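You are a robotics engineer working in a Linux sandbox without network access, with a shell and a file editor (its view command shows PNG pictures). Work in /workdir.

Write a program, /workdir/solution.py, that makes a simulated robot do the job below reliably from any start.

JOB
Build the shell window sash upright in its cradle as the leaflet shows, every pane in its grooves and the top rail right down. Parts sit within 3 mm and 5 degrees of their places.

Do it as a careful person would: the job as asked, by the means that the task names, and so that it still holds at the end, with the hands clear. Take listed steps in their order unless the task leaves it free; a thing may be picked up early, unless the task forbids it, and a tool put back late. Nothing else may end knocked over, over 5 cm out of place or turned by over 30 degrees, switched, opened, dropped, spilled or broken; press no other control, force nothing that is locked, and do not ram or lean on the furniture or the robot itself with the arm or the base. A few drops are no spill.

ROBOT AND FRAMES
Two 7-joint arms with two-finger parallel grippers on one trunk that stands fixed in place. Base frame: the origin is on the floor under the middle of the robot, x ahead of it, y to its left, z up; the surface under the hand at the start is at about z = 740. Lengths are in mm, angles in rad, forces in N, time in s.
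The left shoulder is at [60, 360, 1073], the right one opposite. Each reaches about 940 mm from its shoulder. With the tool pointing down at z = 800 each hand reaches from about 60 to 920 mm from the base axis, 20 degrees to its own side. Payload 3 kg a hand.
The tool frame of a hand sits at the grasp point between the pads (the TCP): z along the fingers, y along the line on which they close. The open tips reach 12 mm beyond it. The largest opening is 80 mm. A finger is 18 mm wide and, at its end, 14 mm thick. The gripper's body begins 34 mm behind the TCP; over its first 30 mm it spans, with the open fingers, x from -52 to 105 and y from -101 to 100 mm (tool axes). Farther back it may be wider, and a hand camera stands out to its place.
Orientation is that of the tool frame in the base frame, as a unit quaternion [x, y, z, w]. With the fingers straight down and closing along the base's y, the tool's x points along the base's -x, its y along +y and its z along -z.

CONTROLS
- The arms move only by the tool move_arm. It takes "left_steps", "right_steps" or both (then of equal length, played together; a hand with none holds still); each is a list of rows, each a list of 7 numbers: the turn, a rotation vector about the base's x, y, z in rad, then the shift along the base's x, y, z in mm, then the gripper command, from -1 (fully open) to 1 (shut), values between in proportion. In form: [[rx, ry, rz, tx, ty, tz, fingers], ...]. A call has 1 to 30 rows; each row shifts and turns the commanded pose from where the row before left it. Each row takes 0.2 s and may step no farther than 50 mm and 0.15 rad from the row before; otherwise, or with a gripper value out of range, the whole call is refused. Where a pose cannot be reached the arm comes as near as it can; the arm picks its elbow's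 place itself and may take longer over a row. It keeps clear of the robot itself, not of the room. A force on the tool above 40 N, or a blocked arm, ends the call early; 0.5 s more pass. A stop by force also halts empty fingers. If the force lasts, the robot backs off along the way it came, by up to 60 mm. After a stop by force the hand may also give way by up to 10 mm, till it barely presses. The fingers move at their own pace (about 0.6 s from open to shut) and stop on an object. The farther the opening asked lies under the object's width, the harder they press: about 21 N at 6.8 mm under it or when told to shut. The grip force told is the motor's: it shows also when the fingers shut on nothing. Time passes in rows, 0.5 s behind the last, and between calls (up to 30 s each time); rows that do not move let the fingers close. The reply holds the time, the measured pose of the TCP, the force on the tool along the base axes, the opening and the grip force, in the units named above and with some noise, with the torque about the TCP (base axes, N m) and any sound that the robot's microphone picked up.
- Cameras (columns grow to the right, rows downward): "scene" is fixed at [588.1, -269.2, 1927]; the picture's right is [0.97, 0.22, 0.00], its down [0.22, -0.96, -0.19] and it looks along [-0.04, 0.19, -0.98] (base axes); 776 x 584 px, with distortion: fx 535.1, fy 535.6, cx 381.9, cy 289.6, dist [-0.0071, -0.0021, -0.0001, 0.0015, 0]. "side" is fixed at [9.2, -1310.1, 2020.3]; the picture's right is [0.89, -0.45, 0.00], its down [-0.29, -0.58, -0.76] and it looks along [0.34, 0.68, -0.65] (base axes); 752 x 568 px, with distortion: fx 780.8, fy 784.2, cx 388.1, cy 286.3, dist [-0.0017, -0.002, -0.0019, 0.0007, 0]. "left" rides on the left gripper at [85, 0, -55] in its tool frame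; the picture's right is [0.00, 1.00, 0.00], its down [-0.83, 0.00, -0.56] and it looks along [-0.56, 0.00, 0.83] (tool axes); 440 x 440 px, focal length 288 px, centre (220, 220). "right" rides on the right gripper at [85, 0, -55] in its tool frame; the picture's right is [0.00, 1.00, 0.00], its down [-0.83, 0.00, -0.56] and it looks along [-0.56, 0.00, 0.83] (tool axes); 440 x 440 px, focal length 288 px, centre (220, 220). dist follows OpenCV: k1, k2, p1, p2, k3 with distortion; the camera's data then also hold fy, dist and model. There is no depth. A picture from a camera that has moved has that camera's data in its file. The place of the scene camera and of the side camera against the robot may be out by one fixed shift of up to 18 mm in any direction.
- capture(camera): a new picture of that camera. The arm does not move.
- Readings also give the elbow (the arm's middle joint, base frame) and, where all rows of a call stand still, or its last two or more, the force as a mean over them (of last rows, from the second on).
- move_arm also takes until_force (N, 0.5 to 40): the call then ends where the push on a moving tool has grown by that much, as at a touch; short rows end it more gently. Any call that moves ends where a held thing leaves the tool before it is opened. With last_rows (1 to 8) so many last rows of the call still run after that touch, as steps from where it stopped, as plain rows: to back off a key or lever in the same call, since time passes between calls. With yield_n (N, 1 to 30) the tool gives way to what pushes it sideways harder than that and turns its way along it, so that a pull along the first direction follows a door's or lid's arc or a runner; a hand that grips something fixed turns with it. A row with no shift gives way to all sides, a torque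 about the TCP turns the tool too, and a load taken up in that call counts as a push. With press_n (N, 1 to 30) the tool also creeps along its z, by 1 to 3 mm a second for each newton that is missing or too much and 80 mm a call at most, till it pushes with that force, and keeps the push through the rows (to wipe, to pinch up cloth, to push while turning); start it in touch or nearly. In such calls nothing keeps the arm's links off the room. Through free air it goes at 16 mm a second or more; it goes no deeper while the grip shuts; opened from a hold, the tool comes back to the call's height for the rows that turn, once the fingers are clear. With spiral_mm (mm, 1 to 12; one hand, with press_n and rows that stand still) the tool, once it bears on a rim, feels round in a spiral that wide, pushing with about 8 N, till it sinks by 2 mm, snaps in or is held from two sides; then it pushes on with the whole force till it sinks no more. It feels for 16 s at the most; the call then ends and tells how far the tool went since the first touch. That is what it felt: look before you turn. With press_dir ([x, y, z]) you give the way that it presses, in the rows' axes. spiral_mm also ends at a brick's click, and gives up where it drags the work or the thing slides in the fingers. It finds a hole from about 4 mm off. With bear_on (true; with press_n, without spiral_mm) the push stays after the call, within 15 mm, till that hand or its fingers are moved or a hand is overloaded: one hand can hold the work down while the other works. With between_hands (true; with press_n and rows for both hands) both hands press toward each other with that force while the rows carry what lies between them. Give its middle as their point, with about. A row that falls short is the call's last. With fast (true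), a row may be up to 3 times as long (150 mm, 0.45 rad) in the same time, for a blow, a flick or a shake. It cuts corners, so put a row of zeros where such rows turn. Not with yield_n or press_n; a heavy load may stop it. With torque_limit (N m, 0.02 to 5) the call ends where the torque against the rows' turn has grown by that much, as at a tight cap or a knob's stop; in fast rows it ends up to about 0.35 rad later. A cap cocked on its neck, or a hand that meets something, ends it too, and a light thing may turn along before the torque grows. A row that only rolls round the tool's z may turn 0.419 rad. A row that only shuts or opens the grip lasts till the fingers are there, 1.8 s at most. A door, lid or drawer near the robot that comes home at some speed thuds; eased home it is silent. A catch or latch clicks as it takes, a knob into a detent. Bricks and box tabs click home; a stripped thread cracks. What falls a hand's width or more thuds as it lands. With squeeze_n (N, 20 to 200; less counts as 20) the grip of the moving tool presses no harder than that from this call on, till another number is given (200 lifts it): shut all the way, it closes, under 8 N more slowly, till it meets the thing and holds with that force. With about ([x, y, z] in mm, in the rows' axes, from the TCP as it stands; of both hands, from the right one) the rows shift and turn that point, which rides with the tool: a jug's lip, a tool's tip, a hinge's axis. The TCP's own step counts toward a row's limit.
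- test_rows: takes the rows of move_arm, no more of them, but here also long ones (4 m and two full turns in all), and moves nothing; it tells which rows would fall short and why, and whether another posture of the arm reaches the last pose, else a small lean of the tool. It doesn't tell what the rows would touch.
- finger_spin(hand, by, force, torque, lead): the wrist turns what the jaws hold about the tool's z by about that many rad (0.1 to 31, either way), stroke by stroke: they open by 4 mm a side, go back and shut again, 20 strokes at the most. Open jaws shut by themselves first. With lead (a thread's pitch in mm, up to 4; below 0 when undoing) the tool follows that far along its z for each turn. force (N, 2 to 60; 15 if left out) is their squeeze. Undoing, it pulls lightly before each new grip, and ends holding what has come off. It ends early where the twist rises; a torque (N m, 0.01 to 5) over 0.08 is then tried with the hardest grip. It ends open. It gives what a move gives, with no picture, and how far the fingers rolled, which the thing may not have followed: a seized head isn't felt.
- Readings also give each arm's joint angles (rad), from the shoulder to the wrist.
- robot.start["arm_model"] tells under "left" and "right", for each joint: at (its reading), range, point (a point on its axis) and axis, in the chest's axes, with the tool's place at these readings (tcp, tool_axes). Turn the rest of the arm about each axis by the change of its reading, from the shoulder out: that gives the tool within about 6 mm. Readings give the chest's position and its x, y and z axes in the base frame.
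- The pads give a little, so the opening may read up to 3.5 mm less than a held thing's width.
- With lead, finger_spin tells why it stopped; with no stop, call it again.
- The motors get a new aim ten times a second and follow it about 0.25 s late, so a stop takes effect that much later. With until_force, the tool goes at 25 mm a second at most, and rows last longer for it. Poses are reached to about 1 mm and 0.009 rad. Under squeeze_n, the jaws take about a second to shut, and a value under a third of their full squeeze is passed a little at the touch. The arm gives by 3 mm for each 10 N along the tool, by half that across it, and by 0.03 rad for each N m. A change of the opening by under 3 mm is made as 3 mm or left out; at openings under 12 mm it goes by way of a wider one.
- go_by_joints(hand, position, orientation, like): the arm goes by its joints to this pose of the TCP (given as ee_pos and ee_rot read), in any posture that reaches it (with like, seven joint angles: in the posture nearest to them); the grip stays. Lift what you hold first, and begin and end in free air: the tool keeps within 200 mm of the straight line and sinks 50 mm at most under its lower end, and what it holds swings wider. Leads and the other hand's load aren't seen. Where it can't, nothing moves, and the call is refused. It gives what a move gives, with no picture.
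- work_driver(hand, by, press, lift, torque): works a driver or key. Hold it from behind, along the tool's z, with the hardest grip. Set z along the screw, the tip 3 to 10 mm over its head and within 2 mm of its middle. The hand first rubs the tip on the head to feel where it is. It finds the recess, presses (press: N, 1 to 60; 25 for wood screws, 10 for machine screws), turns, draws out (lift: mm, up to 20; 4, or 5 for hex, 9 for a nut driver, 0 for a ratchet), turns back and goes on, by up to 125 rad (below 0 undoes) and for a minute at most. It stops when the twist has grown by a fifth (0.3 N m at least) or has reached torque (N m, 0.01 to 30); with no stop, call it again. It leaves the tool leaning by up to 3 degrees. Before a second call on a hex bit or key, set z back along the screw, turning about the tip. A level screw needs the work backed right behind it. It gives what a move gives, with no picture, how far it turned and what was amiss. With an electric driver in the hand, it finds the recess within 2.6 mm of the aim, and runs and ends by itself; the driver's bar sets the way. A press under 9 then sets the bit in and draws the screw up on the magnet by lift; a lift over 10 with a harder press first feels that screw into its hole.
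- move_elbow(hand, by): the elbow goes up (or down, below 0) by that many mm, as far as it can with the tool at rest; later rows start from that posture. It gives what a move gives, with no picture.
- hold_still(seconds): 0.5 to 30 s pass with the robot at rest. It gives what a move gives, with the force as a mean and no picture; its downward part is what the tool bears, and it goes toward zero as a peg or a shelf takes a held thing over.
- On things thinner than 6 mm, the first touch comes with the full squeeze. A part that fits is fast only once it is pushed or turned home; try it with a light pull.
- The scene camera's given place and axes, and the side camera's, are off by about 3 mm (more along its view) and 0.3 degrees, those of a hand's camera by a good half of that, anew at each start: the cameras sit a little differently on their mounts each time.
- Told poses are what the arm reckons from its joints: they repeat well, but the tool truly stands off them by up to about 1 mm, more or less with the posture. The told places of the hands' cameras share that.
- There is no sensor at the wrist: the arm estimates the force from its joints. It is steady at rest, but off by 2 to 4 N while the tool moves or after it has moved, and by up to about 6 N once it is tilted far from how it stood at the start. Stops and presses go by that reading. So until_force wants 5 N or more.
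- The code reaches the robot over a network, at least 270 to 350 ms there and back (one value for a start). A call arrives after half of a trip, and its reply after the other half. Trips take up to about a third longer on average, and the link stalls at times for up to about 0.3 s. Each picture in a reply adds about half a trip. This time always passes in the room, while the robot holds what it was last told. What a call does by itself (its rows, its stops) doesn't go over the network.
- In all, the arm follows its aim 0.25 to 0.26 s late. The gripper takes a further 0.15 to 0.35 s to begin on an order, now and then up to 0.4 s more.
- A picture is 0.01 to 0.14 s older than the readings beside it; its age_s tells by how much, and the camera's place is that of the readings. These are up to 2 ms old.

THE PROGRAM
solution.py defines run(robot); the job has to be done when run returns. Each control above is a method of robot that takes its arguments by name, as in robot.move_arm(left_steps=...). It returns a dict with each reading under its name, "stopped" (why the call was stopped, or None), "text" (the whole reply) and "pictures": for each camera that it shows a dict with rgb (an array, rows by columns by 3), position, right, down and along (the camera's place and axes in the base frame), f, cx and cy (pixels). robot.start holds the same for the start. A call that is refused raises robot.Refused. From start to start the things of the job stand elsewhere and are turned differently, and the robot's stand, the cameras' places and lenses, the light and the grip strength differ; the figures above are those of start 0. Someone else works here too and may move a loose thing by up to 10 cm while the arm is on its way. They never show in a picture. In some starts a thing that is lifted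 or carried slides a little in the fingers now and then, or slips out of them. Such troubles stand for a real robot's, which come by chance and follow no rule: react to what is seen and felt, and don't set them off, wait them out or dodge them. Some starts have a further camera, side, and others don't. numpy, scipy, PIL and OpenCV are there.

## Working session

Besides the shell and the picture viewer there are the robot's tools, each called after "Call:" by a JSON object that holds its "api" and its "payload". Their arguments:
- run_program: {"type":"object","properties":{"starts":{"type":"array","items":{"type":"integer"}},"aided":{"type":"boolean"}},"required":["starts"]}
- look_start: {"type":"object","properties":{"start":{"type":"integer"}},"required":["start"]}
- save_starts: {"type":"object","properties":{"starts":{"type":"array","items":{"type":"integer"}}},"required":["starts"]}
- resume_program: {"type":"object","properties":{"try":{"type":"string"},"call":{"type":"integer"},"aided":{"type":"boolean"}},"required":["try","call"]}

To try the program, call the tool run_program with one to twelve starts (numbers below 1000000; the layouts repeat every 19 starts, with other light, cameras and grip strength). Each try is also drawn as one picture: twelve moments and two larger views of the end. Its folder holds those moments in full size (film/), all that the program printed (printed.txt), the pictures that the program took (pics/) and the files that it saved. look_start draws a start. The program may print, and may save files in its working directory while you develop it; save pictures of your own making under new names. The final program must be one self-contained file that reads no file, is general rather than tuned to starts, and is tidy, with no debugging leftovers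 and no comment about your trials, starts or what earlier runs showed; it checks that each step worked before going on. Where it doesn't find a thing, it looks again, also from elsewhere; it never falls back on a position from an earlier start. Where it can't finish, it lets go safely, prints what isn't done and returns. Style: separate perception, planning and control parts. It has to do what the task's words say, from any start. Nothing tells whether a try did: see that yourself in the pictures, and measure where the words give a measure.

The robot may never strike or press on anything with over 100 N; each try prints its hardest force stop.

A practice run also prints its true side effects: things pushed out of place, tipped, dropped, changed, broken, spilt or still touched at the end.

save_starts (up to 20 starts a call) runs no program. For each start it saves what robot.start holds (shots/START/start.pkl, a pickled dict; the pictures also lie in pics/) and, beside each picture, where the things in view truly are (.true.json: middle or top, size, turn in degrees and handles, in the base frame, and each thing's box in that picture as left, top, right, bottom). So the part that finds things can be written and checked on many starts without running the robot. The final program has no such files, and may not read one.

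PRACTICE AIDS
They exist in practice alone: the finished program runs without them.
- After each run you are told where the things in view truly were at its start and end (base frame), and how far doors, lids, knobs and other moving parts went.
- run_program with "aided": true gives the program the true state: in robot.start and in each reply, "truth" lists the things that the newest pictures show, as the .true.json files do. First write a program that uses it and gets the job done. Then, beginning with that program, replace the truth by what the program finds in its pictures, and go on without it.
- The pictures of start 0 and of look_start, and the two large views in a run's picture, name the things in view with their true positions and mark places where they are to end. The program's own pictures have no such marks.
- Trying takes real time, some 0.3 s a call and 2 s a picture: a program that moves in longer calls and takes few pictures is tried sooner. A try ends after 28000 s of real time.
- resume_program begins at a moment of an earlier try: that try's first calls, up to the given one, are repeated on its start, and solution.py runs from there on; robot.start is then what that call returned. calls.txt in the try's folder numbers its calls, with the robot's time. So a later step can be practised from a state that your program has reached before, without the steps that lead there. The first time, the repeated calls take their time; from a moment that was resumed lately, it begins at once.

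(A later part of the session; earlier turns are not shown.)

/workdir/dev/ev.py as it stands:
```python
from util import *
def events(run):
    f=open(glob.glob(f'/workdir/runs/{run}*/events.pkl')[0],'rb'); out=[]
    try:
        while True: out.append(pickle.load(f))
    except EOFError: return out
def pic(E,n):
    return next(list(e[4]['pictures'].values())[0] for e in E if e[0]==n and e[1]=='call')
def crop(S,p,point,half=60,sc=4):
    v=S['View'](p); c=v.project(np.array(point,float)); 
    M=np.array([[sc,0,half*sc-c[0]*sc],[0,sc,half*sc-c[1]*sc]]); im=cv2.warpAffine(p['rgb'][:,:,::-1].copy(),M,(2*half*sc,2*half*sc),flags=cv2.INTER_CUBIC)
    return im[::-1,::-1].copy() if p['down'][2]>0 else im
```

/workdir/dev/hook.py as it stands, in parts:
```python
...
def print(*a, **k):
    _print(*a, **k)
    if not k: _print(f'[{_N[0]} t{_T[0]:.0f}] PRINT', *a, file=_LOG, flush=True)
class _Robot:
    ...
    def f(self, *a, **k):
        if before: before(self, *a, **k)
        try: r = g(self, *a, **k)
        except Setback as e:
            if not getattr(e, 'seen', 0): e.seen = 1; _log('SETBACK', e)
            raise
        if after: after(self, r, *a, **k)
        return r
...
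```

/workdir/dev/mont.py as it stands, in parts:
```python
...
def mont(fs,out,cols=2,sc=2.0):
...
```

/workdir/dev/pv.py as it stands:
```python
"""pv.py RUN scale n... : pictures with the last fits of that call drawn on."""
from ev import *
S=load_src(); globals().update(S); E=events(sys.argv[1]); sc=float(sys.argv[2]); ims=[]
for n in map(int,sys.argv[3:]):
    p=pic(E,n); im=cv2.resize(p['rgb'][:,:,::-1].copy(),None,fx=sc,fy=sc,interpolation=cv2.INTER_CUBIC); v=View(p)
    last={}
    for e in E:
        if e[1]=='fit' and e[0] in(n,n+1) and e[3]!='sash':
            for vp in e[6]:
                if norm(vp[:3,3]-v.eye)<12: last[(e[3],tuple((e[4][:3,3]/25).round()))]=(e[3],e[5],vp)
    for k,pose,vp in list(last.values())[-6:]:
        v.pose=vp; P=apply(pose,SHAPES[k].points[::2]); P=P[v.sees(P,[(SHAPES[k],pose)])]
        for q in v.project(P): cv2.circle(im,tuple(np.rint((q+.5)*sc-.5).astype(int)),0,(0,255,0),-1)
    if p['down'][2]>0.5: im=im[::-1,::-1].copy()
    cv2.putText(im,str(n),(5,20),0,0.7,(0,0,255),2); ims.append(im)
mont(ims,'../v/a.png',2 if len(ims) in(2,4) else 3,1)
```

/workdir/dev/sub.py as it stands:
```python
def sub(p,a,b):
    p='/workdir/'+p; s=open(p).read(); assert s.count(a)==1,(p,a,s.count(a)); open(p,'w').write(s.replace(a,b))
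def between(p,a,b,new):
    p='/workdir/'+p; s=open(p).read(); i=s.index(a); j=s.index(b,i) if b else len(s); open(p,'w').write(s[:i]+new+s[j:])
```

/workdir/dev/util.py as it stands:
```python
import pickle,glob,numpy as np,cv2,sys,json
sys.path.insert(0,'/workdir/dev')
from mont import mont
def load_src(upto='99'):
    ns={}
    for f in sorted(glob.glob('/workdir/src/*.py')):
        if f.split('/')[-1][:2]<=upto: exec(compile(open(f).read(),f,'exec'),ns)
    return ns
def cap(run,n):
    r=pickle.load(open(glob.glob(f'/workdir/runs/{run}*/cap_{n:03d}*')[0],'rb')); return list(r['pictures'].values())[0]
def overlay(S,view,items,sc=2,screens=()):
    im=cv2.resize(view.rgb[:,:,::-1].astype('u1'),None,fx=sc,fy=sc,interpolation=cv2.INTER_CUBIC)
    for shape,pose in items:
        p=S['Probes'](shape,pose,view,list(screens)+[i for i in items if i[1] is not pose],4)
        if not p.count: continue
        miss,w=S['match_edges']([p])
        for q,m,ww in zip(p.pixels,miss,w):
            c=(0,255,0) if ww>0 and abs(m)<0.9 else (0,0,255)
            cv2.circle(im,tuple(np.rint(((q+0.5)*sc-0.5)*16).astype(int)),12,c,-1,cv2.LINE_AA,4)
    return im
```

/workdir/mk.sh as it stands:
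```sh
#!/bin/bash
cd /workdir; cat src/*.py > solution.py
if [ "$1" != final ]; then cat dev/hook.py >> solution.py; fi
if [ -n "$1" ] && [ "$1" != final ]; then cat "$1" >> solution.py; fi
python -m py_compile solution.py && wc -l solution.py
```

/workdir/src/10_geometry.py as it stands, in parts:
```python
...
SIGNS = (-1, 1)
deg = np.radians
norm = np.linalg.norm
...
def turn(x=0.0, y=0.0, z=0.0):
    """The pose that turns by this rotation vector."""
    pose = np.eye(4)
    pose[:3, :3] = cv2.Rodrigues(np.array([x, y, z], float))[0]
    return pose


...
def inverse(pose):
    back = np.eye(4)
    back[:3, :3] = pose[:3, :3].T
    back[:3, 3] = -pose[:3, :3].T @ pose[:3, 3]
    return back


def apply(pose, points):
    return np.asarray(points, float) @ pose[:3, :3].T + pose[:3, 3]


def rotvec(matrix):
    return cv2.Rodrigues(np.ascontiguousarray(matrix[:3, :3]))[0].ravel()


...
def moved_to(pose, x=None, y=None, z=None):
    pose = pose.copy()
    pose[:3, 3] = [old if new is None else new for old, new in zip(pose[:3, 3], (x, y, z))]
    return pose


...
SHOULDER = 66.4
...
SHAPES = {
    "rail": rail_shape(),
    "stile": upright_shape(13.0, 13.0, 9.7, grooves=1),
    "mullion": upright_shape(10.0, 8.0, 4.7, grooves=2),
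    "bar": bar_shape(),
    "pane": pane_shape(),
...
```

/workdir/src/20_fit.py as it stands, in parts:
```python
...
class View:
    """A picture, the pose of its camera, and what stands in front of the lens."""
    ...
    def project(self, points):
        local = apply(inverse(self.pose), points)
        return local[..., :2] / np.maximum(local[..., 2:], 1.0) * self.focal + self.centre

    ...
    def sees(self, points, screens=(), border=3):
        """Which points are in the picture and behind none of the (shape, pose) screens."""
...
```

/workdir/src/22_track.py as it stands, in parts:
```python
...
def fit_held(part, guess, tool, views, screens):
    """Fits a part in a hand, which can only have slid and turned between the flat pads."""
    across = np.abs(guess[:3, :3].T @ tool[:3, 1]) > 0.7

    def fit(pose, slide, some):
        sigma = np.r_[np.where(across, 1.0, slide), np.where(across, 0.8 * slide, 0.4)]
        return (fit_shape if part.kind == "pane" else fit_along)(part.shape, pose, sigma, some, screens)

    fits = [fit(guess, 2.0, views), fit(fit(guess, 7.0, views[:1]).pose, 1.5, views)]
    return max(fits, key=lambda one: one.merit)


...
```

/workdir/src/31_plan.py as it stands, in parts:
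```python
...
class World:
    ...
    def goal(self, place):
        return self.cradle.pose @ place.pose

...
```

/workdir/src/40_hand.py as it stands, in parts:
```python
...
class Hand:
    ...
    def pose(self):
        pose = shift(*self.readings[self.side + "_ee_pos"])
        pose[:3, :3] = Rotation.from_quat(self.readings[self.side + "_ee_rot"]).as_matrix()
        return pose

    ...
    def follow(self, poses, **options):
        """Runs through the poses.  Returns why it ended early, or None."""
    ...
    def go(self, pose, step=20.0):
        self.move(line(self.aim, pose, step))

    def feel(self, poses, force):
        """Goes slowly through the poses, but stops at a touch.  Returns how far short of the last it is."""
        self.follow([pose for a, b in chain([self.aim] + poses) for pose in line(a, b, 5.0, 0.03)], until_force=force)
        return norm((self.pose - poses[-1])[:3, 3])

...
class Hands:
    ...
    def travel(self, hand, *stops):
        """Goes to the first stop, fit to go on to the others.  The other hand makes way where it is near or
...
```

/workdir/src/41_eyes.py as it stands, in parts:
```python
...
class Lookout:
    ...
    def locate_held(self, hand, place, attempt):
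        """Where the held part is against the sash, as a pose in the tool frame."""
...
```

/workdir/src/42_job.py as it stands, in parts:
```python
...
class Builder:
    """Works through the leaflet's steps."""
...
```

```bash
cd /workdir/dev; awk '/^\[(30[0-9]|31[0-9]|32[0-9]|33[0-3]) /' ../runs/011_start52/log.txt | grep -v "align\|watch\|move_arm" | awk '{k=$1 $3 $4; c[k]++; if (c[k]<=3) print}' | cut -c1-130 | head -40; cat > q4.py <<'E'
from ev import *
S=load_src(); globals().update(S); E=events(sys.argv[1]); ims=[]
for n in map(int,sys.argv[2:]):
    F=[e for e in E if e[1]=='fit' and e[0]==n and e[2]=='fit_held']; f=F[0]
    for m,vp in zip((n-1,n),f[6]):
        p=pic(E,m); v=View(p); v.pose=vp; c=v.project(f[5][:3,3]); half=45 if m<n else 110; sc=330/half
        M=np.array([[sc,0,half*sc-c[0]*sc],[0,sc,half*sc-c[1]*sc]]); im=cv2.warpAffine(p['rgb'][:,:,::-1].copy(),M,(660,660),flags=cv2.INTER_CUBIC)
        P=apply(f[5],SHAPES['bar'].points[::2]); P=P[v.sees(P,[(SHAPES['bar'],f[5])])]
        for q in v.project(P): cv2.circle(im,tuple(np.rint(M@np.r_[q,1]).astype(int)),1,(0,255,0),-1)
        ims.append(im[::-1,::-1].copy() if p['down'][2]>0.5 else im)
mont(ims,'../v/a.png',2,1)
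E
python q4.py 011_start52 307
```

```text
[300 t792]  fit find_again bar v1 1.00/0.97/0.78/191 [-0.2 -0.5  0.2] [0.  0.  0.2] 
[302 t797]  feel 9 [ 0.2 -0.2 -0.2] [-0.2 -0.1 -0. ] F [0.4, -0.8, 1.7]
[303 t798]  fingers 19.3 36.3
[307 t808]  fit fit_held bar v2 0.88/0.90/0.55/250 [-0.1 -0.  -0.7] [-0.1  0.   0. ] 
[307 t808]  fit fit_held bar v1 0.79/0.58/0.58/33 [ 0.   0.6 16.2] [ 0.1  0.  -0. ] 
[307 t808]  fit fit_held bar v1 0.53/0.47/0.41/34 [ 0.1 -5.2  0.1] [0. 0. 0.] 
[308 t814]  feel 12 [ 0.6 -0.2 16.1] [-0.4  0.1  0. ] F [1.4, -0.9, 0.9]
[312 t817]  fit fit_held bar v2 0.89/0.89/0.56/280 [ 0.  -0.1  0.2] [-0.9  0.1 -0. ] 
[312 t817]  fit fit_held bar v1 0.80/0.70/0.58/35 [ 0.  -0.2  0.7] [-0.2  0.  -0. ] 
[312 t817]  fit fit_held bar v1 0.69/0.82/0.43/32 [-0.   0.7  0. ] [ 0. -0. -0.] 
[313 t824]  feel 12 [ 0.1  0.  16. ] [ 0.7 -0.1 -0. ] F [0.8, 0.0, 1.0]
[317 t827]  fit fit_held bar v2 0.85/0.92/0.51/281 [ 0.1 -0.  -0.1] [-0.7  0.1  0. ] 
[317 t827]  fit fit_held bar v1 0.79/0.82/0.49/38 [0.  0.5 0.8] [ 0.2 -0.  -0. ] 
[317 t827]  fit fit_held bar v2 0.85/0.91/0.51/281 [ 0.  -0.4 -0.9] [-0.8  0.1  0. ] 
[318 t833]  feel 12 [ 0.4 -0.1 19.5] [ 0.5 -0.1  0.3] F [0.1, -1.1, 1.8]
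[322 t837]  fit fit_held bar v2 0.86/0.93/0.54/295 [-0.1  0.   0.3] [4.3 0.  0.1] 
[322 t837]  fit fit_held bar v1 0.74/0.70/0.57/34 [ 0.1  0.7 17.4] [ 3.9  0.  -0. ] 
[322 t837]  fit fit_held bar v1 0.62/0.65/0.43/32 [0.  0.7 0.1] [ 0.2  0.  -0. ] 
[323 t844]  feel 12 [-0.   0.4 15. ] [-0.5  0.2 -0.4] F [1.0, -1.5, 1.9]
[327 t847]  fit fit_held bar v2 0.85/0.91/0.53/288 [0.  0.1 0.2] [-0.4  0.   0. ] 
[327 t847]  fit fit_held bar v1 0.61/0.75/0.46/31 [ -0.1 -18.5   0.8] [ 0.5 -0.   0. ] 
[327 t847]  fit fit_held bar v2 0.54/0.52/0.33/329 [ 0.   0.1 -0.2] [0.2 0.  0.1] 
[328 t854]  feel 12 [ 0.3  0.5 15.7] [-0.1 -0.4 -0.1] F [0.8, -0.6, 1.4]
[332 t858]  fit fit_held bar v2 0.89/0.87/0.56/290 [-0.   0.1 -0.1] [-0.2  0.  -0.1] 
[332 t858]  fit fit_held bar v1 0.69/0.68/0.46/39 [ 0.  -0.5  0.2] [ 0.9 -0.  -0. ] 
[332 t858]  fit fit_held bar v1 0.67/0.57/0.50/36 [-0.1 -1.9  0. ] [-0.  0.  0.] 
[333 t864]  feel 12 [-0.1 -0.3 -0.1] [-0.2  0.1  0.2] F [0.5, -0.1, 1.2]
```

View /workdir/v/a.png

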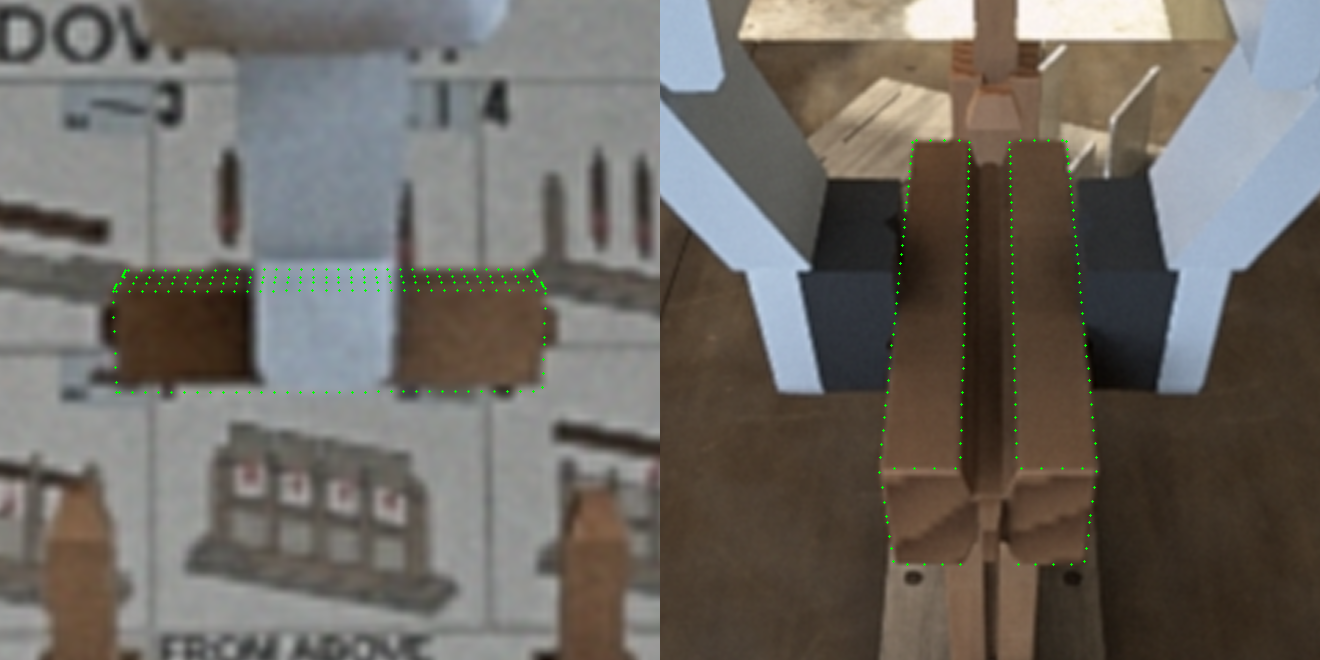

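```bash
cd /workdir/dev; cat resume.py; grep "== " ../runs/011_start52/log.txt | grep "bar" | cut -c1-100; grep "== " ../runs/011_start56/log.txt | grep "bar" | cut -c1-100
```

```text
"""resume.py RUN N [stop]: build solution.py to go on from the state logged at call N of RUN."""
from ev import *
import base64,zlib,os
E=events(sys.argv[1]); st=[e[2] for e in E if e[1]=='state' and e[0]==int(sys.argv[2])][0]
start=E[0][2]; st['start']={k:v for k,v in start.items() if k not in('truth',)}
st['start']['pictures']={k:{**v,'rgb':v['rgb'][:8,:8]} for k,v in start['pictures'].items() if k in('left','right')}
open('/tmp/extra.py','w').write(f"_STATE=_pk.loads(_zl.decompress(_b64.b64decode({base64.b64encode(zlib.compress(pickle.dumps(st)))!r})))\n"+(f"_STOP={sys.argv[3]!r}\n" if len(sys.argv)>3 else '')+(open(sys.argv[4]).read() if len(sys.argv)>4 else ''))
os.system('/workdir/mk.sh /tmp/extra.py')
[44 t119] == aside bar to [493.9 -48.8 747. ] right from [ 798.4 -114.6  747.1] tilt 0 cost 4.1 lift
[241 t645] == short bar 1 right from [493.9 -48.8 747. ] tilt 0 cost 13.5 lift 54.0 open 46 cpu 64 w
[262 t695] == short bar 2 right from [ 641.  -319.8  747.3] tilt 0 cost 13.7 lift 54.0 open 46 cpu 6
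[286 t748] == aside bar to [493.9 -48.8 747. ] left from [732.5 137.9 748. ] tilt 20 cost 4.8 lift 0
[297 t782] == short bar 3 right from [493.9 -48.8 747. ] tilt 0 cost 13.5 lift 54.0 open 46 cpu 71 w
[336 t867] == aside bar to [493.9 -48.8 747. ] left from [867.9 264.6 747.2] tilt 10 cost 8.4 lift 0
[347 t900] == short bar 4 right from [493.9 -48.8 747. ] tilt 0 cost 13.5 lift 54.0 open 46 cpu 79 w
[42 t104] == aside bar to [338.  -35.5 747. ] left from [758.  105.4 747.1] tilt 0 cost 4.3 lift 0.0
[222 t593] == short bar 1 left from [338.  -35.5 747. ] tilt 0 cost 13.5 lift 54.0 open 46 cpu 46 wa
[241 t639] == short bar 2 left from [ 416.2 -229.4  747. ] tilt 0 cost 13.7 lift 54.0 open 46 cpu 49
[275 t720] == aside bar to [338.  -35.5 747. ] left from [687.  181.6 747.5] tilt 20 cost 4.6 lift 0
[286 t752] == short bar 3 left from [338.  -35.5 747. ] tilt 0 cost 13.5 lift 54.0 open 46 cpu 56 wa
[302 t796] == aside bar to [338.  -35.5 747. ] right from [753.7 -92.5 747.2] tilt 10 cost 6.1 lift 
[314 t834] == short bar 4 left from [338.  -35.5 747. ] tilt 0 cost 13.5 lift 54.0 open 46 cpu 60 wa
```

```bash
cd /workdir/dev; cat > xp.py <<'E'
def _exp(s, way):
    hand, place, world = s.hands[way.side], way.place, s.world
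    flip = inverse(world.goal(place)) @ way.goal
    s.hands.travel(hand, way.hover, way.put)
    L = SHOULDER + 7
    def prep():
        ih = s.lookout.locate_held(hand, place, 0)
        return lambda x, z, dip: world.cradle.pose @ moved_to(turn(y=deg(dip)) @ place.pose, *(place.pose[:3, 3] + (x, 0, z))) @ flip @ inverse(ih), ih
    def where(ih):
        p = inverse(world.goal(place)) @ hand.pose @ ih @ inverse(flip)
        return np.r_[p[:2, 3], p[2, 3] - L, np.degrees(rotvec(p))]
    def force(): return world.cradle.pose[:3, :3].T @ hand.readings[hand.side + '_ft_force']
    for side in (-1, 1):
        T, ih = prep()
        hand.go(T(-side, place.rise - 4, 5 * side)); hand.go(T(-side, L + 6, 5 * side), 5.0)
        for x, z, d in [(-1, 3, 5), (-1, 0, 5), (0, 0, 5), (1, 0, 5), (1, -1, 4.4), (1, -2, 3.8), (1, -3, 3.2), (1, -4, 2.6), (1, -5, 2), (.75, -6, 1.5), (.5, -7, 1), (.25, -8, .5), (0, -9, 0)]:
            hand.follow([T(x * side, L + z, d * side)], until_force=25); print('slow', side, x, z, where(ih), force())
            if norm(force()) > 14: break
        hand.go(moved_to(hand.aim, z=T(0, place.rise, 0)[2, 3]), 10.0)
    for name, a, b, dip, dwell in [('flat', 0, 0, 0, 0), ('old', -1, 1, 5, 0), ('dwell', -1, 1, 5, 2), ('none', 0, 0, 5, 0), ('half', -1, .4, 5, 2), ('two', -1, 2, 5, 2), ('dip10', -1, 1, 10, 2)] * 2:
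        for side in (-1, 1):
            T, ih = prep()
            st = [(a, place.rise - 4, dip), (a, L, dip)] + [(b, L, dip)] * (1 + dwell) + [(b, L - dip, .4 * dip), (0, L - 4 - dip, 0), (0, 54, 0)]
            hand.feel([T(x * side, z, d * side) for x, z, d in st], 12)
            print(name, side, where(ih), force())
            hand.go(moved_to(hand.aim, z=T(0, place.rise, 0)[2, 3]), 10.0)
    raise _Done
Builder.build_in = _exp
E
python resume.py 011_start52 297 zzz xp.py
```

```text
2132 solution.py
```

Call:
{"api": "resume_program", "payload": {"try": "011_start52", "call": 297}}

```text
start 52: the program ran to its end; ended at 1014 s after 128 calls; force stops 0; side effects: sash bar is still touched; picture: runs/012_start52/film.png
truly, at the start (base frame, mm): sash rail middle [557.0, -63.0, 754.0], turned -95.0 degrees; sash rail middle [738.0, -83.0, 754.0], turned -91.0 degrees; sash stile middle [725.0, -436.0, 753.0], turned 87.0 degrees; sash mullion middle [867.0, -369.0, 748.0], turned 80.0 degrees; sash mullion middle [360.0, -237.0, 748.0], turned -90.0 degrees; sash mullion middle [800.0, -343.0, 748.0], turned -85.0 degrees; sash stile middle [534.0, -499.0, 753.0], turned 119.0 degrees; shell pane middle [556.0, 395.0, 779.0], turned -116.0 degrees; shell pane middle [517.0, 316.0, 779.0], turned -116.0 degrees; shell pane middle [607.0, 370.0, 779.0], turned -116.0 degrees; shell pane middle [567.0, 291.0, 779.0], turned -116.0 degrees; shell pane middle [657.0, 345.0, 779.0], turned -116.0 degrees; shell pane middle [618.0, 266.0, 779.0], turned -116.0 degrees; shell pane middle [707.0, 320.0, 779.0], turned -116.0 degrees; shell pane middle [668.0, 242.0, 779.0], turned -116.0 degrees; short bar middle [866.0, 264.0,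 747.0], turned -140.0 degrees
truly, at the end (base frame, mm): sash rail middle [423.0, -49.0, 754.0], turned -90.0 degrees; sash rail middle [633.0, -50.0, 769.0], turned -90.0 degrees; sash stile middle [633.0, -207.0, 849.0], turned -10.0 degrees; sash mullion middle [633.0, -126.0, 849.0], turned -167.0 degrees; sash mullion middle [633.0, 26.0, 849.0], turned 13.0 degrees; sash mullion middle [633.0, -50.0, 849.0], turned 15.0 degrees; sash stile middle [633.0, 107.0, 849.0], turned 86.0 degrees; shell pane middle [633.0, -12.0, 812.0], turned 90.0 degrees; shell pane middle [634.0, 64.0, 812.0], turned 90.0 degrees; shell pane middle [633.0, -164.0, 812.0], turned -90.0 degrees; shell pane middle [633.0, -88.0, 812.0], turned 90.0 degrees; shell pane middle [657.0, 345.0, 779.0], turned -116.0 degrees; shell pane middle [618.0, 266.0, 779.0], turned -116.0 degrees; shell pane middle [707.0, 320.0, 779.0], turned -116.0 degrees; shell pane middle [668.0, 241.0, 779.0], turned -116.0 degrees; short bar middle [866.0, 264.0, 747.0], turned -140.0 degrees
  0.1] [ 0.1 -1.4  9.5]
slow -1 0.25 -8 [ 0.2 -0.7 -3.8 -0.1 -0.4 -0.1] [ 0.  -0.1 10.7]
slow -1 0 -9 [-0.1 -0.4 -9.7  0.2  0.1 -0.1] [-0.5 -1.7  2.1]
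slow 1 -1 3 [-0.7  0.1  2.5 -0.1  5.1  0.1] [-0.7  0.1  1.6]
slow 1 -1 0 [-0.6 -0.  -0.3 -0.1  5.1 -0. ] [-0.2 -0.4  1.4]
slow 1 0 0 [ 0.1  0.6 -0.3 -0.1  5.1  0.1] [-0.7  0.2  1.7]
slow 1 1 0 [ 1.   0.5 -0.2 -0.1  5.1  0.1] [-0.9  0.5  1.3]
slow 1 1 -1 [ 1.4  0.8 -1.2  0.2  4.4 -0. ] [-0.5  0.2  0.5]
slow 1 1 -2 [ 1.2  0.5 -1.7  0.1  3.7 -0. ] [-0.7 -0.8  1.4]
slow 1 1 -3 [ 1.2  0.1 -2.   0.1  3.  -0. ] [-1.1  0.3  2.9]
slow 1 1 -4 [ 1.8 -0.3 -2.4  0.3  2.2  0.1] [-1.4 -0.   5. ]
slow 1 1 -5 [ 1.9 -0.5 -2.5  0.1  1.7  0.3] [-1.2  0.1  7.9]
slow 1 0.75 -6 [ 1.2  0.2 -2.9  0.   1.2 -0. ] [-1.4  0.7  8.1]
slow 1 0.5 -7 [ 1.5 -0.4 -3.3 -0.1  0.6  0.1] [-1.4  0.4  9.5]
slow 1 0.25 -8 [ 0.9 -0.6 -3.2 -0.1  0.1 -0. ] [-0.6 -0.1 10.6]
slow 1 0 -9 [ 0.9 -0.6 -4.4 -0.1 -0.4  0.1] [-1.  -0.1 10.1]
flat -1 [  0.4  -0.2 -19.4  -0.   -0.3   0.1] [0.9 0.6 1.5]
flat 1 [  0.7  -0.  -19.4  -0.   -0.2   0.1] [-0.1 -0.8  2.2]
old -1 [ 0.4 -0.4 -3.9 -0.   0.   0. ] [-0.1 -1.   2.1]
old 1 [-0.  -0.5 -3.6 -0.3 -0.2  0.1] [ 0.4 -1.7  3.1]
dwell -1 [ 0.4  0.1 -4.1  0.3  0.  -0.5] [-1.  -0.9  0.5]
dwell 1 [ -0.4   0.3 -18.9   0.   -0.1   0.2] [-0.2 -1.3  1.7]
none -1 [  0.2  -0.8 -11.7  -0.4   0.2   0.3] [-1.  -0.9  0.7]
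none 1 [-0.2 -0.5 -1.1 -0.1  1.8  0.1] [ 0.  -1.1  1.3]
half -1 [ 0.5 -1.2 -3.4 -0.1 -0.1  0.2] [ 0.1 -1.6  1.3]
half 1 [ 0.1  0.  -1.2  0.   0.8  0.1] [-1.  -1.   0.8]
two -1 [ -0.1   0.6 -19.7   0.1  -0.7   0. ] [ 0.4 -0.9  1.5]
two 1 [  0.    0.6 -19.7   0.   -0.5  -0.2] [-0.8 -0.9  2.5]
dip10 -1 [  0.   -0.8 -10.1  -0.1   0.1  -0.3] [-0.3 -0.1  1.5]
dip10 1 [ 1.7  0.2 -4.9 -0.   2.8 -0. ] [-0.3 -0.1  1.5]
flat -1 [ 0.5  0.2 -5.3  0.2 -0.3  0.3] [-0.2 -0.6  2.2]
flat 1 [  0.7  -0.3 -14.8  -0.2  -0.7  -0.1] [-1.2  0.3 10.4]

    hand.feel([T(x * side, z, d * side) for x, z, d in st], 12)
               ~^^^^^^^^^^^^^^^^^^^^^^^
  File "solution.py", line 2112, in <lambda>
    return lambda x, z, dip: world.cradle.pose @ moved_to(turn(y=deg(dip)) @ place.pose, *(place.pose[:3, 3] + (x, 0, z))) @ flip @ inverse(ih), ih
                                                                                                                                    ~~~~~~~^^^^
  File "solution.py", line 50, in inverse
    back[:3, :3] = pose[:3, :3].T
                   ~~~~^^^^^^^^
TypeError: 'NoneType' object is not subscriptable
```

```bash
cd /workdir; head -14 runs/012_start52/printed.txt; tail -12 runs/012_start52/log.txt | cut -c1-150 | head -3; grep -c . runs/012_start52/log.txt; grep "fit fit_held bar v2" runs/012_start52/log.txt | awk '{c[$1]++; if(c[$1]==1) print}' | cut -c1-110
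```

```text
slow -1 -1 3 [ 0.6 -0.1  3.1 -0.3 -4.9  0.2] [-0.1 -1.3  2.3]
slow -1 -1 0 [ 0.8 -0.1 -0.  -0.3 -4.9  0.2] [-0.5 -1.6  2. ]
slow -1 0 0 [-0.4 -0.7  0.1 -0.3 -4.9  0.2] [ 0.3 -1.2  1.4]
slow -1 1 0 [-1.6 -0.   0.3 -0.3 -4.9  0.2] [ 0.  -0.9  1.8]
slow -1 1 -1 [-1.5  0.1 -0.9 -0.2 -4.4  0.1] [-0.6 -1.6  1.3]
slow -1 1 -2 [-1.4 -0.2 -1.4 -0.  -3.7  0.1] [-0.6 -0.6  2.9]
slow -1 1 -3 [-1.2 -0.4 -2.   0.1 -2.9  0.1] [-0.8 -1.4  4.6]
slow -1 1 -4 [-1.  -0.5 -2.4  0.1 -2.2  0.1] [-0.1 -1.1  6.1]
slow -1 1 -5 [-1.3 -0.3 -2.5 -0.1 -2.  -0.1] [-0.2 -1.1  7.9]
slow -1 0.75 -6 [-0.6 -0.1 -2.5 -0.1 -1.5  0.1] [ 0.6 -1.8  7.2]
slow -1 0.5 -7 [ 0.2 -0.4 -3.2 -0.  -0.8  0.1] [ 0.1 -1.4  9.5]
slow -1 0.25 -8 [ 0.2 -0.7 -3.8 -0.1 -0.4 -0.1] [ 0.  -0.1 10.7]
slow -1 0 -9 [-0.1 -0.4 -9.7  0.2  0.1 -0.1] [-0.5 -1.7  2.1]
slow 1 -1 3 [-0.7  0.1  2.5 -0.1  5.1  0.1] [-0.7  0.1  1.6]
[425 t1013] PRINT 
    hand.feel([T(x * side, z, d * side) for x, z, d in st], 12)
               ~^^^^^^^^^^^^^^^^^^^^^^^
292
[307 t807]  fit fit_held bar v2 0.90/0.89/0.59/257 [-0.1  0.4 -1.1] [-0.1  0.  -0.1] 
[326 t829]  fit fit_held bar v2 0.91/0.92/0.57/250 [0.  0.1 0.1] [-1.6  0.1 -0. ] 
[345 t850]  fit fit_held bar v2 0.91/0.92/0.59/257 [ 0.  -0.1  0.2] [0.9 0.  0.1] 
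[350 t859]  fit fit_held bar v2 0.92/0.92/0.60/249 [-0.   0.1 -0. ] [0.1 0.  0. ] 
[355 t869]  fit fit_held bar v2 0.90/0.92/0.58/253 [-0. -0.  0.] [-0.  0.  0.] 
[360 t878]  fit fit_held bar v2 0.90/0.92/0.61/249 [-0.  -0.2  0.1] [-0.1  0.   0. ] 
[365 t888]  fit fit_held bar v2 0.93/0.92/0.60/245 [ 0.   0.4 -0.3] [-0.6  0.  -0.1] 
[370 t898]  fit fit_held bar v2 0.93/0.94/0.59/251 [ 0.  -0.1  0.1] [-0.8  0.1 -0. ] 
[375 t908]  fit fit_held bar v2 0.90/0.94/0.57/252 [ 0.  -0.1  0.1] [0.4 0.1 0. ] 
[380 t918]  fit fit_held bar v2 0.92/0.92/0.60/239 [-0.   0.1 -0. ] [-0.3  0.1 -0. ] 
[385 t927]  fit fit_held bar v2 0.90/0.94/0.56/273 [0.  0.1 0. ] [-0.9  0.1 -0.1] 
[390 t938]  fit fit_held bar v2 0.89/0.94/0.57/275 [-0. -0. -0.] [ 0.1  0.1 -0. ] 
[395 t948]  fit fit_held bar v2 0.89/0.97/0.56/254 [-0.1 -0.2  0.3] [-4.  0. -0.] 
[400 t959]  fit fit_held bar v2 0.88/0.90/0.55/247 [-0.   0.2  0. ] [-2.3  0.  -0. ] 
[405 t969]  fit fit_held bar v2 0.92/0.92/0.58/232 [0.  0.1 0. ] [-1.  0.  0.] 
[410 t981]  fit fit_held bar v2 0.89/0.92/0.57/231 [ 0.  -0.2  0.1] [-0.6  0.   0. ] 
[415 t992]  fit fit_held bar v2 0.67/0.85/0.42/224 [0.1 0.9 2.8] [-1.   0.  -0.1] 
[420 t1002]  fit fit_held bar v2 0.56/0.69/0.30/212 [ 0.   1.1 -0.6] [ 3.2 -0.   0.1] 
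[425 t1013]  fit fit_held bar v2 0.46/0.60/0.28/248 [-0.2  0.8 -2.1] [ 1.7 -0.  -0.1] 
```

```bash
cd /workdir/dev; python q4.py 012_start52 410 420; grep -v "fit\|watch" ../runs/012_start52/log.txt | tail -32 | head -20 | cut -c1-150
```

```text
  File "solution.py", line 1980, in fill
    self.attempt(way)
    ~~~~~~~~~~~~^^^^^
  File "solution.py", line 2066, in f
    try: r = g(self, *a, **k)
             ~^^^^^^^^^^^^^^^
  File "solution.py", line 1937, in attempt
    (self.build_in if way.place else self.lay_down)(way)
    ~~~~~~~~~~~~~~~~~~~~~~~~~~~~~~~~~~~~~~~~~~~~~~~^^^^^
  File "solution.py", line 2128, in _exp
    hand.feel([T(x * side, z, d * side) for x, z, d in st], 12)
               ~^^^^^^^^^^^^^^^^^^^^^^^
  File "solution.py", line 2112, in <lambda>
    return lambda x, z, dip: world.cradle.pose @ moved_to(turn(y=deg(dip)) @ place.pose, *(place.pose[:3, 3] + (x, 0, z))) @ flip @ inverse(ih), ih
                                                                                                                                    ~~~~~~~^^^^
  File "solution.py", line 50, in inverse
    back[:3, :3] = pose[:3, :3].T
                   ~~~~^^^^^^^^
TypeError: 'NoneType' object is not subscriptable
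```

View /workdir/v/a.png

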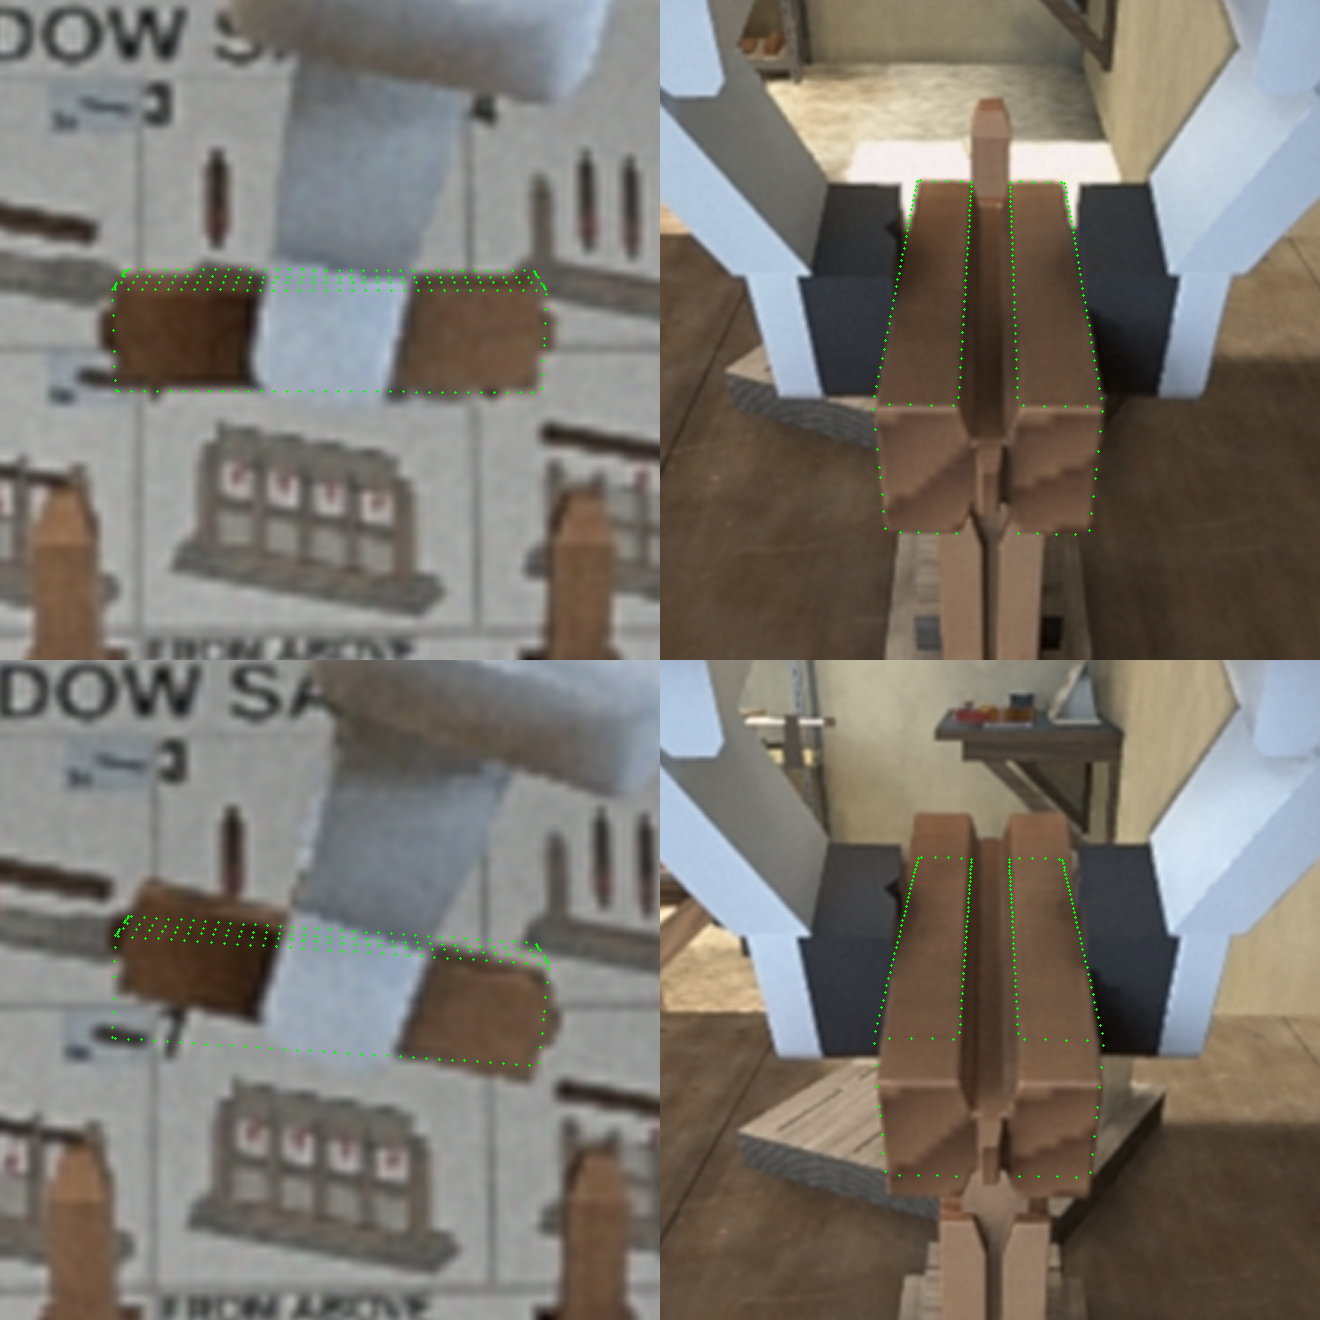

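```bash
cd /workdir/dev; cat > e.py <<'E'
from sub import *
p='src/22_track.py'
sub(p,'''    return max(fits, key=lambda one: one.merit)
''','''    if max(one.support for one in fits) < 0.8:
        fits += [fit(tool @ turn(y=deg(sign * by)) @ inverse(tool) @ guess, 3.0, views) for by in (7, 14, 22) for sign in SIGNS]
    return max(fits, key=lambda one: one.merit)
''')
E
python e.py; cat > xp.py <<'E'
def _exp(s, way):
    hand, place, world = s.hands[way.side], way.place, s.world
    flip = inverse(world.goal(place)) @ way.goal
    s.hands.travel(hand, way.hover, way.put)
    L = SHOULDER + 7
    def prep():
        ih = s.lookout.locate_held(hand, place, 0)
        return lambda x, y, z, dip: world.cradle.pose @ moved_to(turn(y=deg(dip)) @ place.pose, *(place.pose[:3, 3] + (x, y, z))) @ flip @ inverse(ih), ih
    def where(ih):
        p = inverse(world.goal(place)) @ hand.pose @ ih @ inverse(flip)
        return np.r_[p[:2, 3], p[2, 3] - L, np.degrees(rotvec(p))[1]]
    def new(n, dip=8): return [(-.7, place.rise - 4, dip), (-.7, L - 1.5, dip), (-.7, L - 1.5, dip), (n, L - 1.5, dip), (n, L - 1.5, dip), (n, L - 8, 3), (0, L - 12, 0), (0, 58, 0)]
    flat = [(0, place.rise - 4, 0), (0, 58, 0)]
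    for name, st, dx, dy in [('new2', new(2), 0, 0), ('new1.3', new(1.3), 0, 0), ('new2', new(2), .8, 0), ('new2', new(2), -.8, 0), ('new2', new(2), 0, .8), ('new2', new(2), 0, -.8), ('new2', new(2), 0, 0), ('new1.3', new(1.3), 0, 0),
                             ('flat', flat, 0, 0), ('flat', flat, .5, 0), ('flat', flat, -.5, 0), ('flat', flat, 0, 0)]:
        for side in (-1, 1):
            T, ih = prep()
            hand.feel([T(x * side + dx, dy, z, d * side) for x, z, d in st], 12)
            print(name, dx, dy, side, where(ih), np.degrees(np.arcsin(ih[2, 0])).round(1))
            hand.go(moved_to(hand.aim, z=T(0, 0, place.rise, 0)[2, 3]), 10.0)
    raise _Done
Builder.build_in = _exp
E
python resume.py 011_start52 297 zzz xp.py
```

```text
2128 solution.py
```

Call:
{"api": "resume_program", "payload": {"try": "011_start52", "call": 297}}

```text
start 52: the program ran to its end; ended at 1053 s after 127 calls; force stops 0; side effects: sash bar is still touched; picture: runs/013_start52/film.png
truly, at the start (base frame, mm): sash rail middle [557.0, -63.0, 754.0], turned -95.0 degrees; sash rail middle [738.0, -83.0, 754.0], turned -91.0 degrees; sash stile middle [725.0, -436.0, 753.0], turned 87.0 degrees; sash mullion middle [867.0, -369.0, 748.0], turned 80.0 degrees; sash mullion middle [360.0, -237.0, 748.0], turned -90.0 degrees; sash mullion middle [800.0, -343.0, 748.0], turned -85.0 degrees; sash stile middle [534.0, -499.0, 753.0], turned 119.0 degrees; shell pane middle [556.0, 395.0, 779.0], turned -116.0 degrees; shell pane middle [517.0, 316.0, 779.0], turned -116.0 degrees; shell pane middle [607.0, 370.0, 779.0], turned -116.0 degrees; shell pane middle [567.0, 291.0, 779.0], turned -116.0 degrees; shell pane middle [657.0,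 345.0, 779.0], turned -116.0 degrees; shell pane middle [618.0, 266.0, 779.0], turned -116.0 degrees; shell pane middle [707.0, 320.0, 779.0], turned -116.0 degrees; shell pane middle [668.0, 242.0, 779.0], turned -116.0 degrees; short bar middle [866.0, 264.0, 747.0], turned -140.0 degrees
truly, at the end (base frame, mm): sash rail middle [423.0, -49.0, 754.0], turned -90.0 degrees; sash rail middle [633.0, -50.0, 769.0], turned -90.0 degrees; sash stile middle [633.0, -207.0, 849.0], turned -90.0 degrees; sash mullion middle [633.0, -126.0, 849.0], turned -98.0 degrees; sash mullion middle [633.0, 26.0, 849.0], turned -83.0 degrees; sash mullion middle [633.0, -50.0, 849.0], turned 9.0 degrees; sash stile middle [633.0, 107.0, 849.0], turned 86.0 degrees; shell pane middle [633.0, -11.0, 812.0], turned 90.0 degrees; shell pane middle [634.0, 64.0, 812.0], turned 90.0 degrees; shell pane middle [633.0, -165.0, 812.0], turned -90.0 degrees; shell pane middle [633.0, -88.0, 812.0], turned 90.0 degrees; shell pane middle [657.0, 345.0, 779.0], turned -116.0 degrees; shell pane middle [618.0, 266.0, 779.0], turned -116.0 degrees; shell pane middle [707.0, 320.0, 779.0], turned -116.0 degrees; shell pane middle [668.0, 241.0, 779.0], turned -116.0 degrees; short bar middle [866.0, 264.0, 747.0], turned -140.0 degrees
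new2 0 0 -1 [  0.9  -0.4 -10.5   0. ] -0.0
new2 0 0 1 [  0.2  -0.4 -15.7  -0.1] -0.1
new1.3 0 0 -1 [  0.5  -1.1 -10.4   0.4] -0.1
new1.3 0 0 1 [  0.1   0.3 -15.5   0.2] 0.1
new2 0.8 0 -1 [  0.9   0.5 -15.6   0.1] 0.2
new2 0.8 0 1 [  1.1   0.1 -15.   -0. ] 0.2
new2 -0.8 0 -1 [ -0.4  -0.4 -10.8   0.4] 0.1
new2 -0.8 0 1 [ -0.5  -0.2 -15.6  -0.1] 0.2
new2 0 0.8 -1 [  0.3   0.2 -10.    0.4] 0.2
new2 0 0.8 1 [  0.4   0.8 -14.8   0. ] 0.2
new2 0 -0.8 -1 [  0.2  -1.8 -10.8   0.3] 0.3
new2 0 -0.8 1 [  0.3  -0.5 -15.2  -0.1] 0.4
new2 0 0 -1 [  0.1  -0.9 -10.2   0.3] 0.3
new2 0 0 1 [ -0.4  -0.5 -14.3   0.1] 0.5
new1.3 0 0 -1 [  0.6  -1.5 -10.4  -0.2] 0.4
new1.3 0 0 1 [ -0.   -0.2 -15.4  -0. ] 0.3
flat 0 0 -1 [  0.3  -0.5 -15.3   0. ] 0.4
flat 0 0 1 [ 0.1 -0.8 -0.7 -0.1] 0.3
flat 0.5 0 -1 [ 0.8 -0.5 -2.2 -0.1] 2.8
flat 0.5 0 1 [  1.    0.2 -10.6  -0.3] -10.4
flat -0.5 0 -1 [-0.5  0.1 -8.   0.8] -9.7
flat -0.5 0 1 [-0.  -0.6 -4.3  0.1] 7.1
flat 0 0 -1 [ -0.1   0.3 -15.4  -0.2] 8.8
flat 0 0 1 [ -0.4  -0.5 -10.1  -0.9] 8.9
```

```bash
cd /workdir/dev; grep -c PRESS ../runs/01[01]*/log.txt | tr '\n' ' '; echo; awk '/^\[(38[0-9]|39[0-9]|40[0-3]) /' ../runs/011_start49/log.txt | grep -v "watch" | cut -c1-150;  awk '/^\[(7[7-9]|8[0-9]) /' ../runs/011_start51/log.txt | grep -v "watch" | cut -c1-150; python pv.py 011_start49 1.5 387 392 397
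```

```text
../runs/010_start38/log.txt:0 ../runs/010_start39/log.txt:3 ../runs/010_start40/log.txt:0 ../runs/010_start41/log.txt:0 ../runs/010_start44/log.txt:0 ../runs/010_start46/log.txt:3 ../runs/010_start47/log.txt:0 ../runs/010_start48/log.txt:0 ../runs/011_start49/log.txt:1 ../runs/011_start50/log.txt:0 ../runs/011_start51/log.txt:0 ../runs/011_start52/log.txt:0 ../runs/011_start53/log.txt:0 ../runs/011_start54/log.txt:0 ../runs/011_start55/log.txt:0 ../runs/011_start56/log.txt:0 ../runs/011_start57/log.txt:0 ../runs/011_start67/log.txt:0 
[380 t988]  fit find_again sash v1 0.89/1.00/0.67/384 [-7.9 -0.4  0.4] [-0.   0.1 -0.2] 
[380 t988]  fit find_again sash v1 0.89/1.00/0.67/384 [-0.9 -0.8  0.4] [-0.   0.1 -0.2] 
[380 t988]  fit find_again sash v1 0.89/1.00/0.67/382 [ 6.  -1.3  0.4] [-0.   0.1 -0.2] 
[382 t993]  feel 9 [-0.2  0.   0. ] [-0.  -0.2 -0.3] F [0.0, -2.0, 0.7]
[383 t994]  fingers 1.5 39.0
[387 t1008]  fit align_view sash v1 0.69/0.71/0.34/740 [-0.5 -0.6  0.1] [0. 0. 0.] 
[388 t1008]  fit align_view sash v1 0.77/0.88/0.48/493 [ 1.8 -0.2  0.3] [-0.  -0.  -0.1] 
[388 t1008]  fit fit_held pane v1 0.70/0.48/0.45/50 [-0.2  1.3 -0.5] [-0.  0.  0.] 
[388 t1008]  fit fit_held pane v1 0.71/0.60/0.50/51 [-0.1 -5.5 -0.5] [-0.9  0.  -0. ] 
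[388 t1008]  fit fit_held pane v1 0.69/0.58/0.49/52 [-0.  -0.1  0. ] [-0.  0. -0.] 
[389 t1012] move_arm {'until_force': 12} stopped in row 8 (left hand): the force on the tool changed by as much as was asked; the commanded pose now l
[389 t1012]  feel 12 [-0.3 -0.7 89.8] [ 0.1 -0.   0. ] F [0.0, -2.3, -1.0]
[392 t1014]  fit align_view sash v1 0.68/0.71/0.35/743 [-0.5 -0.7 -0. ] [0. 0. 0.] 
[393 t1014]  fit align_view sash v1 0.82/0.86/0.51/506 [ 1.5 -0.2  0. ] [ 0.   0.  -0.1] 
[393 t1014]  fit fit_held pane v1 0.53/0.33/0.35/51 [-0.1  0.7 -0.7] [-0.  0. -0.] 
[393 t1014]  fit fit_held pane v1 0.61/0.53/0.48/54 [-0.  -5.6 -0.8] [-0.4  0.  -0. ] 
[393 t1014]  fit fit_held pane v1 0.63/0.57/0.48/54 [-0.  -0.1  0. ] [-0.  0. -0.] 
[394 t1019] move_arm {'until_force': 12} stopped in row 8 (left hand): the force on the tool changed by as much as was asked; the commanded pose now l
[394 t1019]  feel 12 [ 0.8  0.2 89.3] [ 0.1 -0.3  0. ] F [1.1, -2.5, -0.2]
[397 t1022]  fit align_view sash v1 0.66/0.71/0.37/1118 [ 0.7 -1.  -0.5] [-0.   0.   0.1] 
[398 t1022]  fit align_view sash v1 0.72/0.90/0.44/529 [1.7 0.1 0.3] [-0.  -0.  -0.1] 
[398 t1022]  fit fit_held pane v1 0.39/0.30/0.21/80 [ 0.3 -1.7  0.3] [-0.3  0.   0. ] 
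[398 t1022]  fit fit_held pane v1 0.50/0.45/0.27/80 [-0.3 11.9  0.6] [0. 0. 0.] 
[398 t1022]  fit fit_held pane v1 0.50/0.50/0.26/80 [-0.1  0.1  0.1] [-0.  0.  0.] 
[400 t1026]  fit align_view sash v1 0.67/0.70/0.33/739 [-0.6 -0.9  0. ] [0.  0.  0.1] 
[401 t1026]  fit align_view sash v1 0.74/0.88/0.45/532 [1.7 0.1 0.4] [ 0. -0. -0.] 
[401 t1026]  fit fit_held pane v1 0.32/0.07/0.25/56 [-0.  -0.4  0.1] [ 0.2  0.  -0. ] 
[401 t1026]  fit fit_held pane v1 0.76/0.71/0.51/51 [-0.1 13.   0.4] [ 0.6  0.  -0. ] 
[401 t1026]  fit fit_held pane v1 0.76/0.77/0.51/50 [-0.   0.1  0. ] [ 0.  0. -0.] 
[402 t1034]  feel 12 [-0.1  0.3  0.3] [-0.1  0.1  0. ] F [-0.9, -0.8, -0.1]
[80 t211]  fit align_view sash v1 0.97/0.72/0.75/314 [ 0.1 -0.3  0.4] [-0.1 -0.   0.1] 
[81 t211]  fit align_view sash v1 0.00/0.00/0.00/0 [0. 0. 0.] [0. 0. 0.] 
[81 t211]  fit fit_held stile v1 0.97/0.89/0.64/160 [-0.2 -1.1 -1. ] [0.1 0.  0. ] 
[81 t211]  fit fit_held stile v1 0.97/0.92/0.64/159 [-0.1 -1.1 -1.1] [0.1 0.  0. ] 
[81 t211]  fit fit_held stile v1 0.97/0.92/0.64/159 [-0.1  0.   0. ] [-0.  0.  0.] 
[82 t214] move_arm {'until_force': 12} stopped in row 6 (left hand): the force on the tool changed by as much as was asked; the commanded pose now li
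[82 t214]  feel 12 [ 0.2 -0.3 27.3] [-0.   0.1  0.1] F [1.7, -2.2, -0.6]
[85 t217]  fit align_view sash v1 0.97/0.70/0.73/314 [-0.1 -0.2  0.4] [-0.1 -0.   0.1] 
[86 t217]  fit align_view sash v1 0.00/0.00/0.00/0 [0. 0. 0.] [0. 0. 0.] 
[86 t217]  fit fit_held stile v1 0.94/0.89/0.62/160 [0.  0.  0.2] [0.2 0.  0. ] 
[86 t217]  fit fit_held stile v1 0.94/0.86/0.62/159 [0.  0.  0.2] [0.2 0.  0. ] 
[86 t217]  fit fit_held stile v1 0.94/0.86/0.62/159 [0. 0. 0.] [0. 0. 0.] 
[87 t221]  feel 12 [0.2 0.3 1.4] [-0.1 -0.4  0.1] F [4.3, -3.2, 3.0]
```

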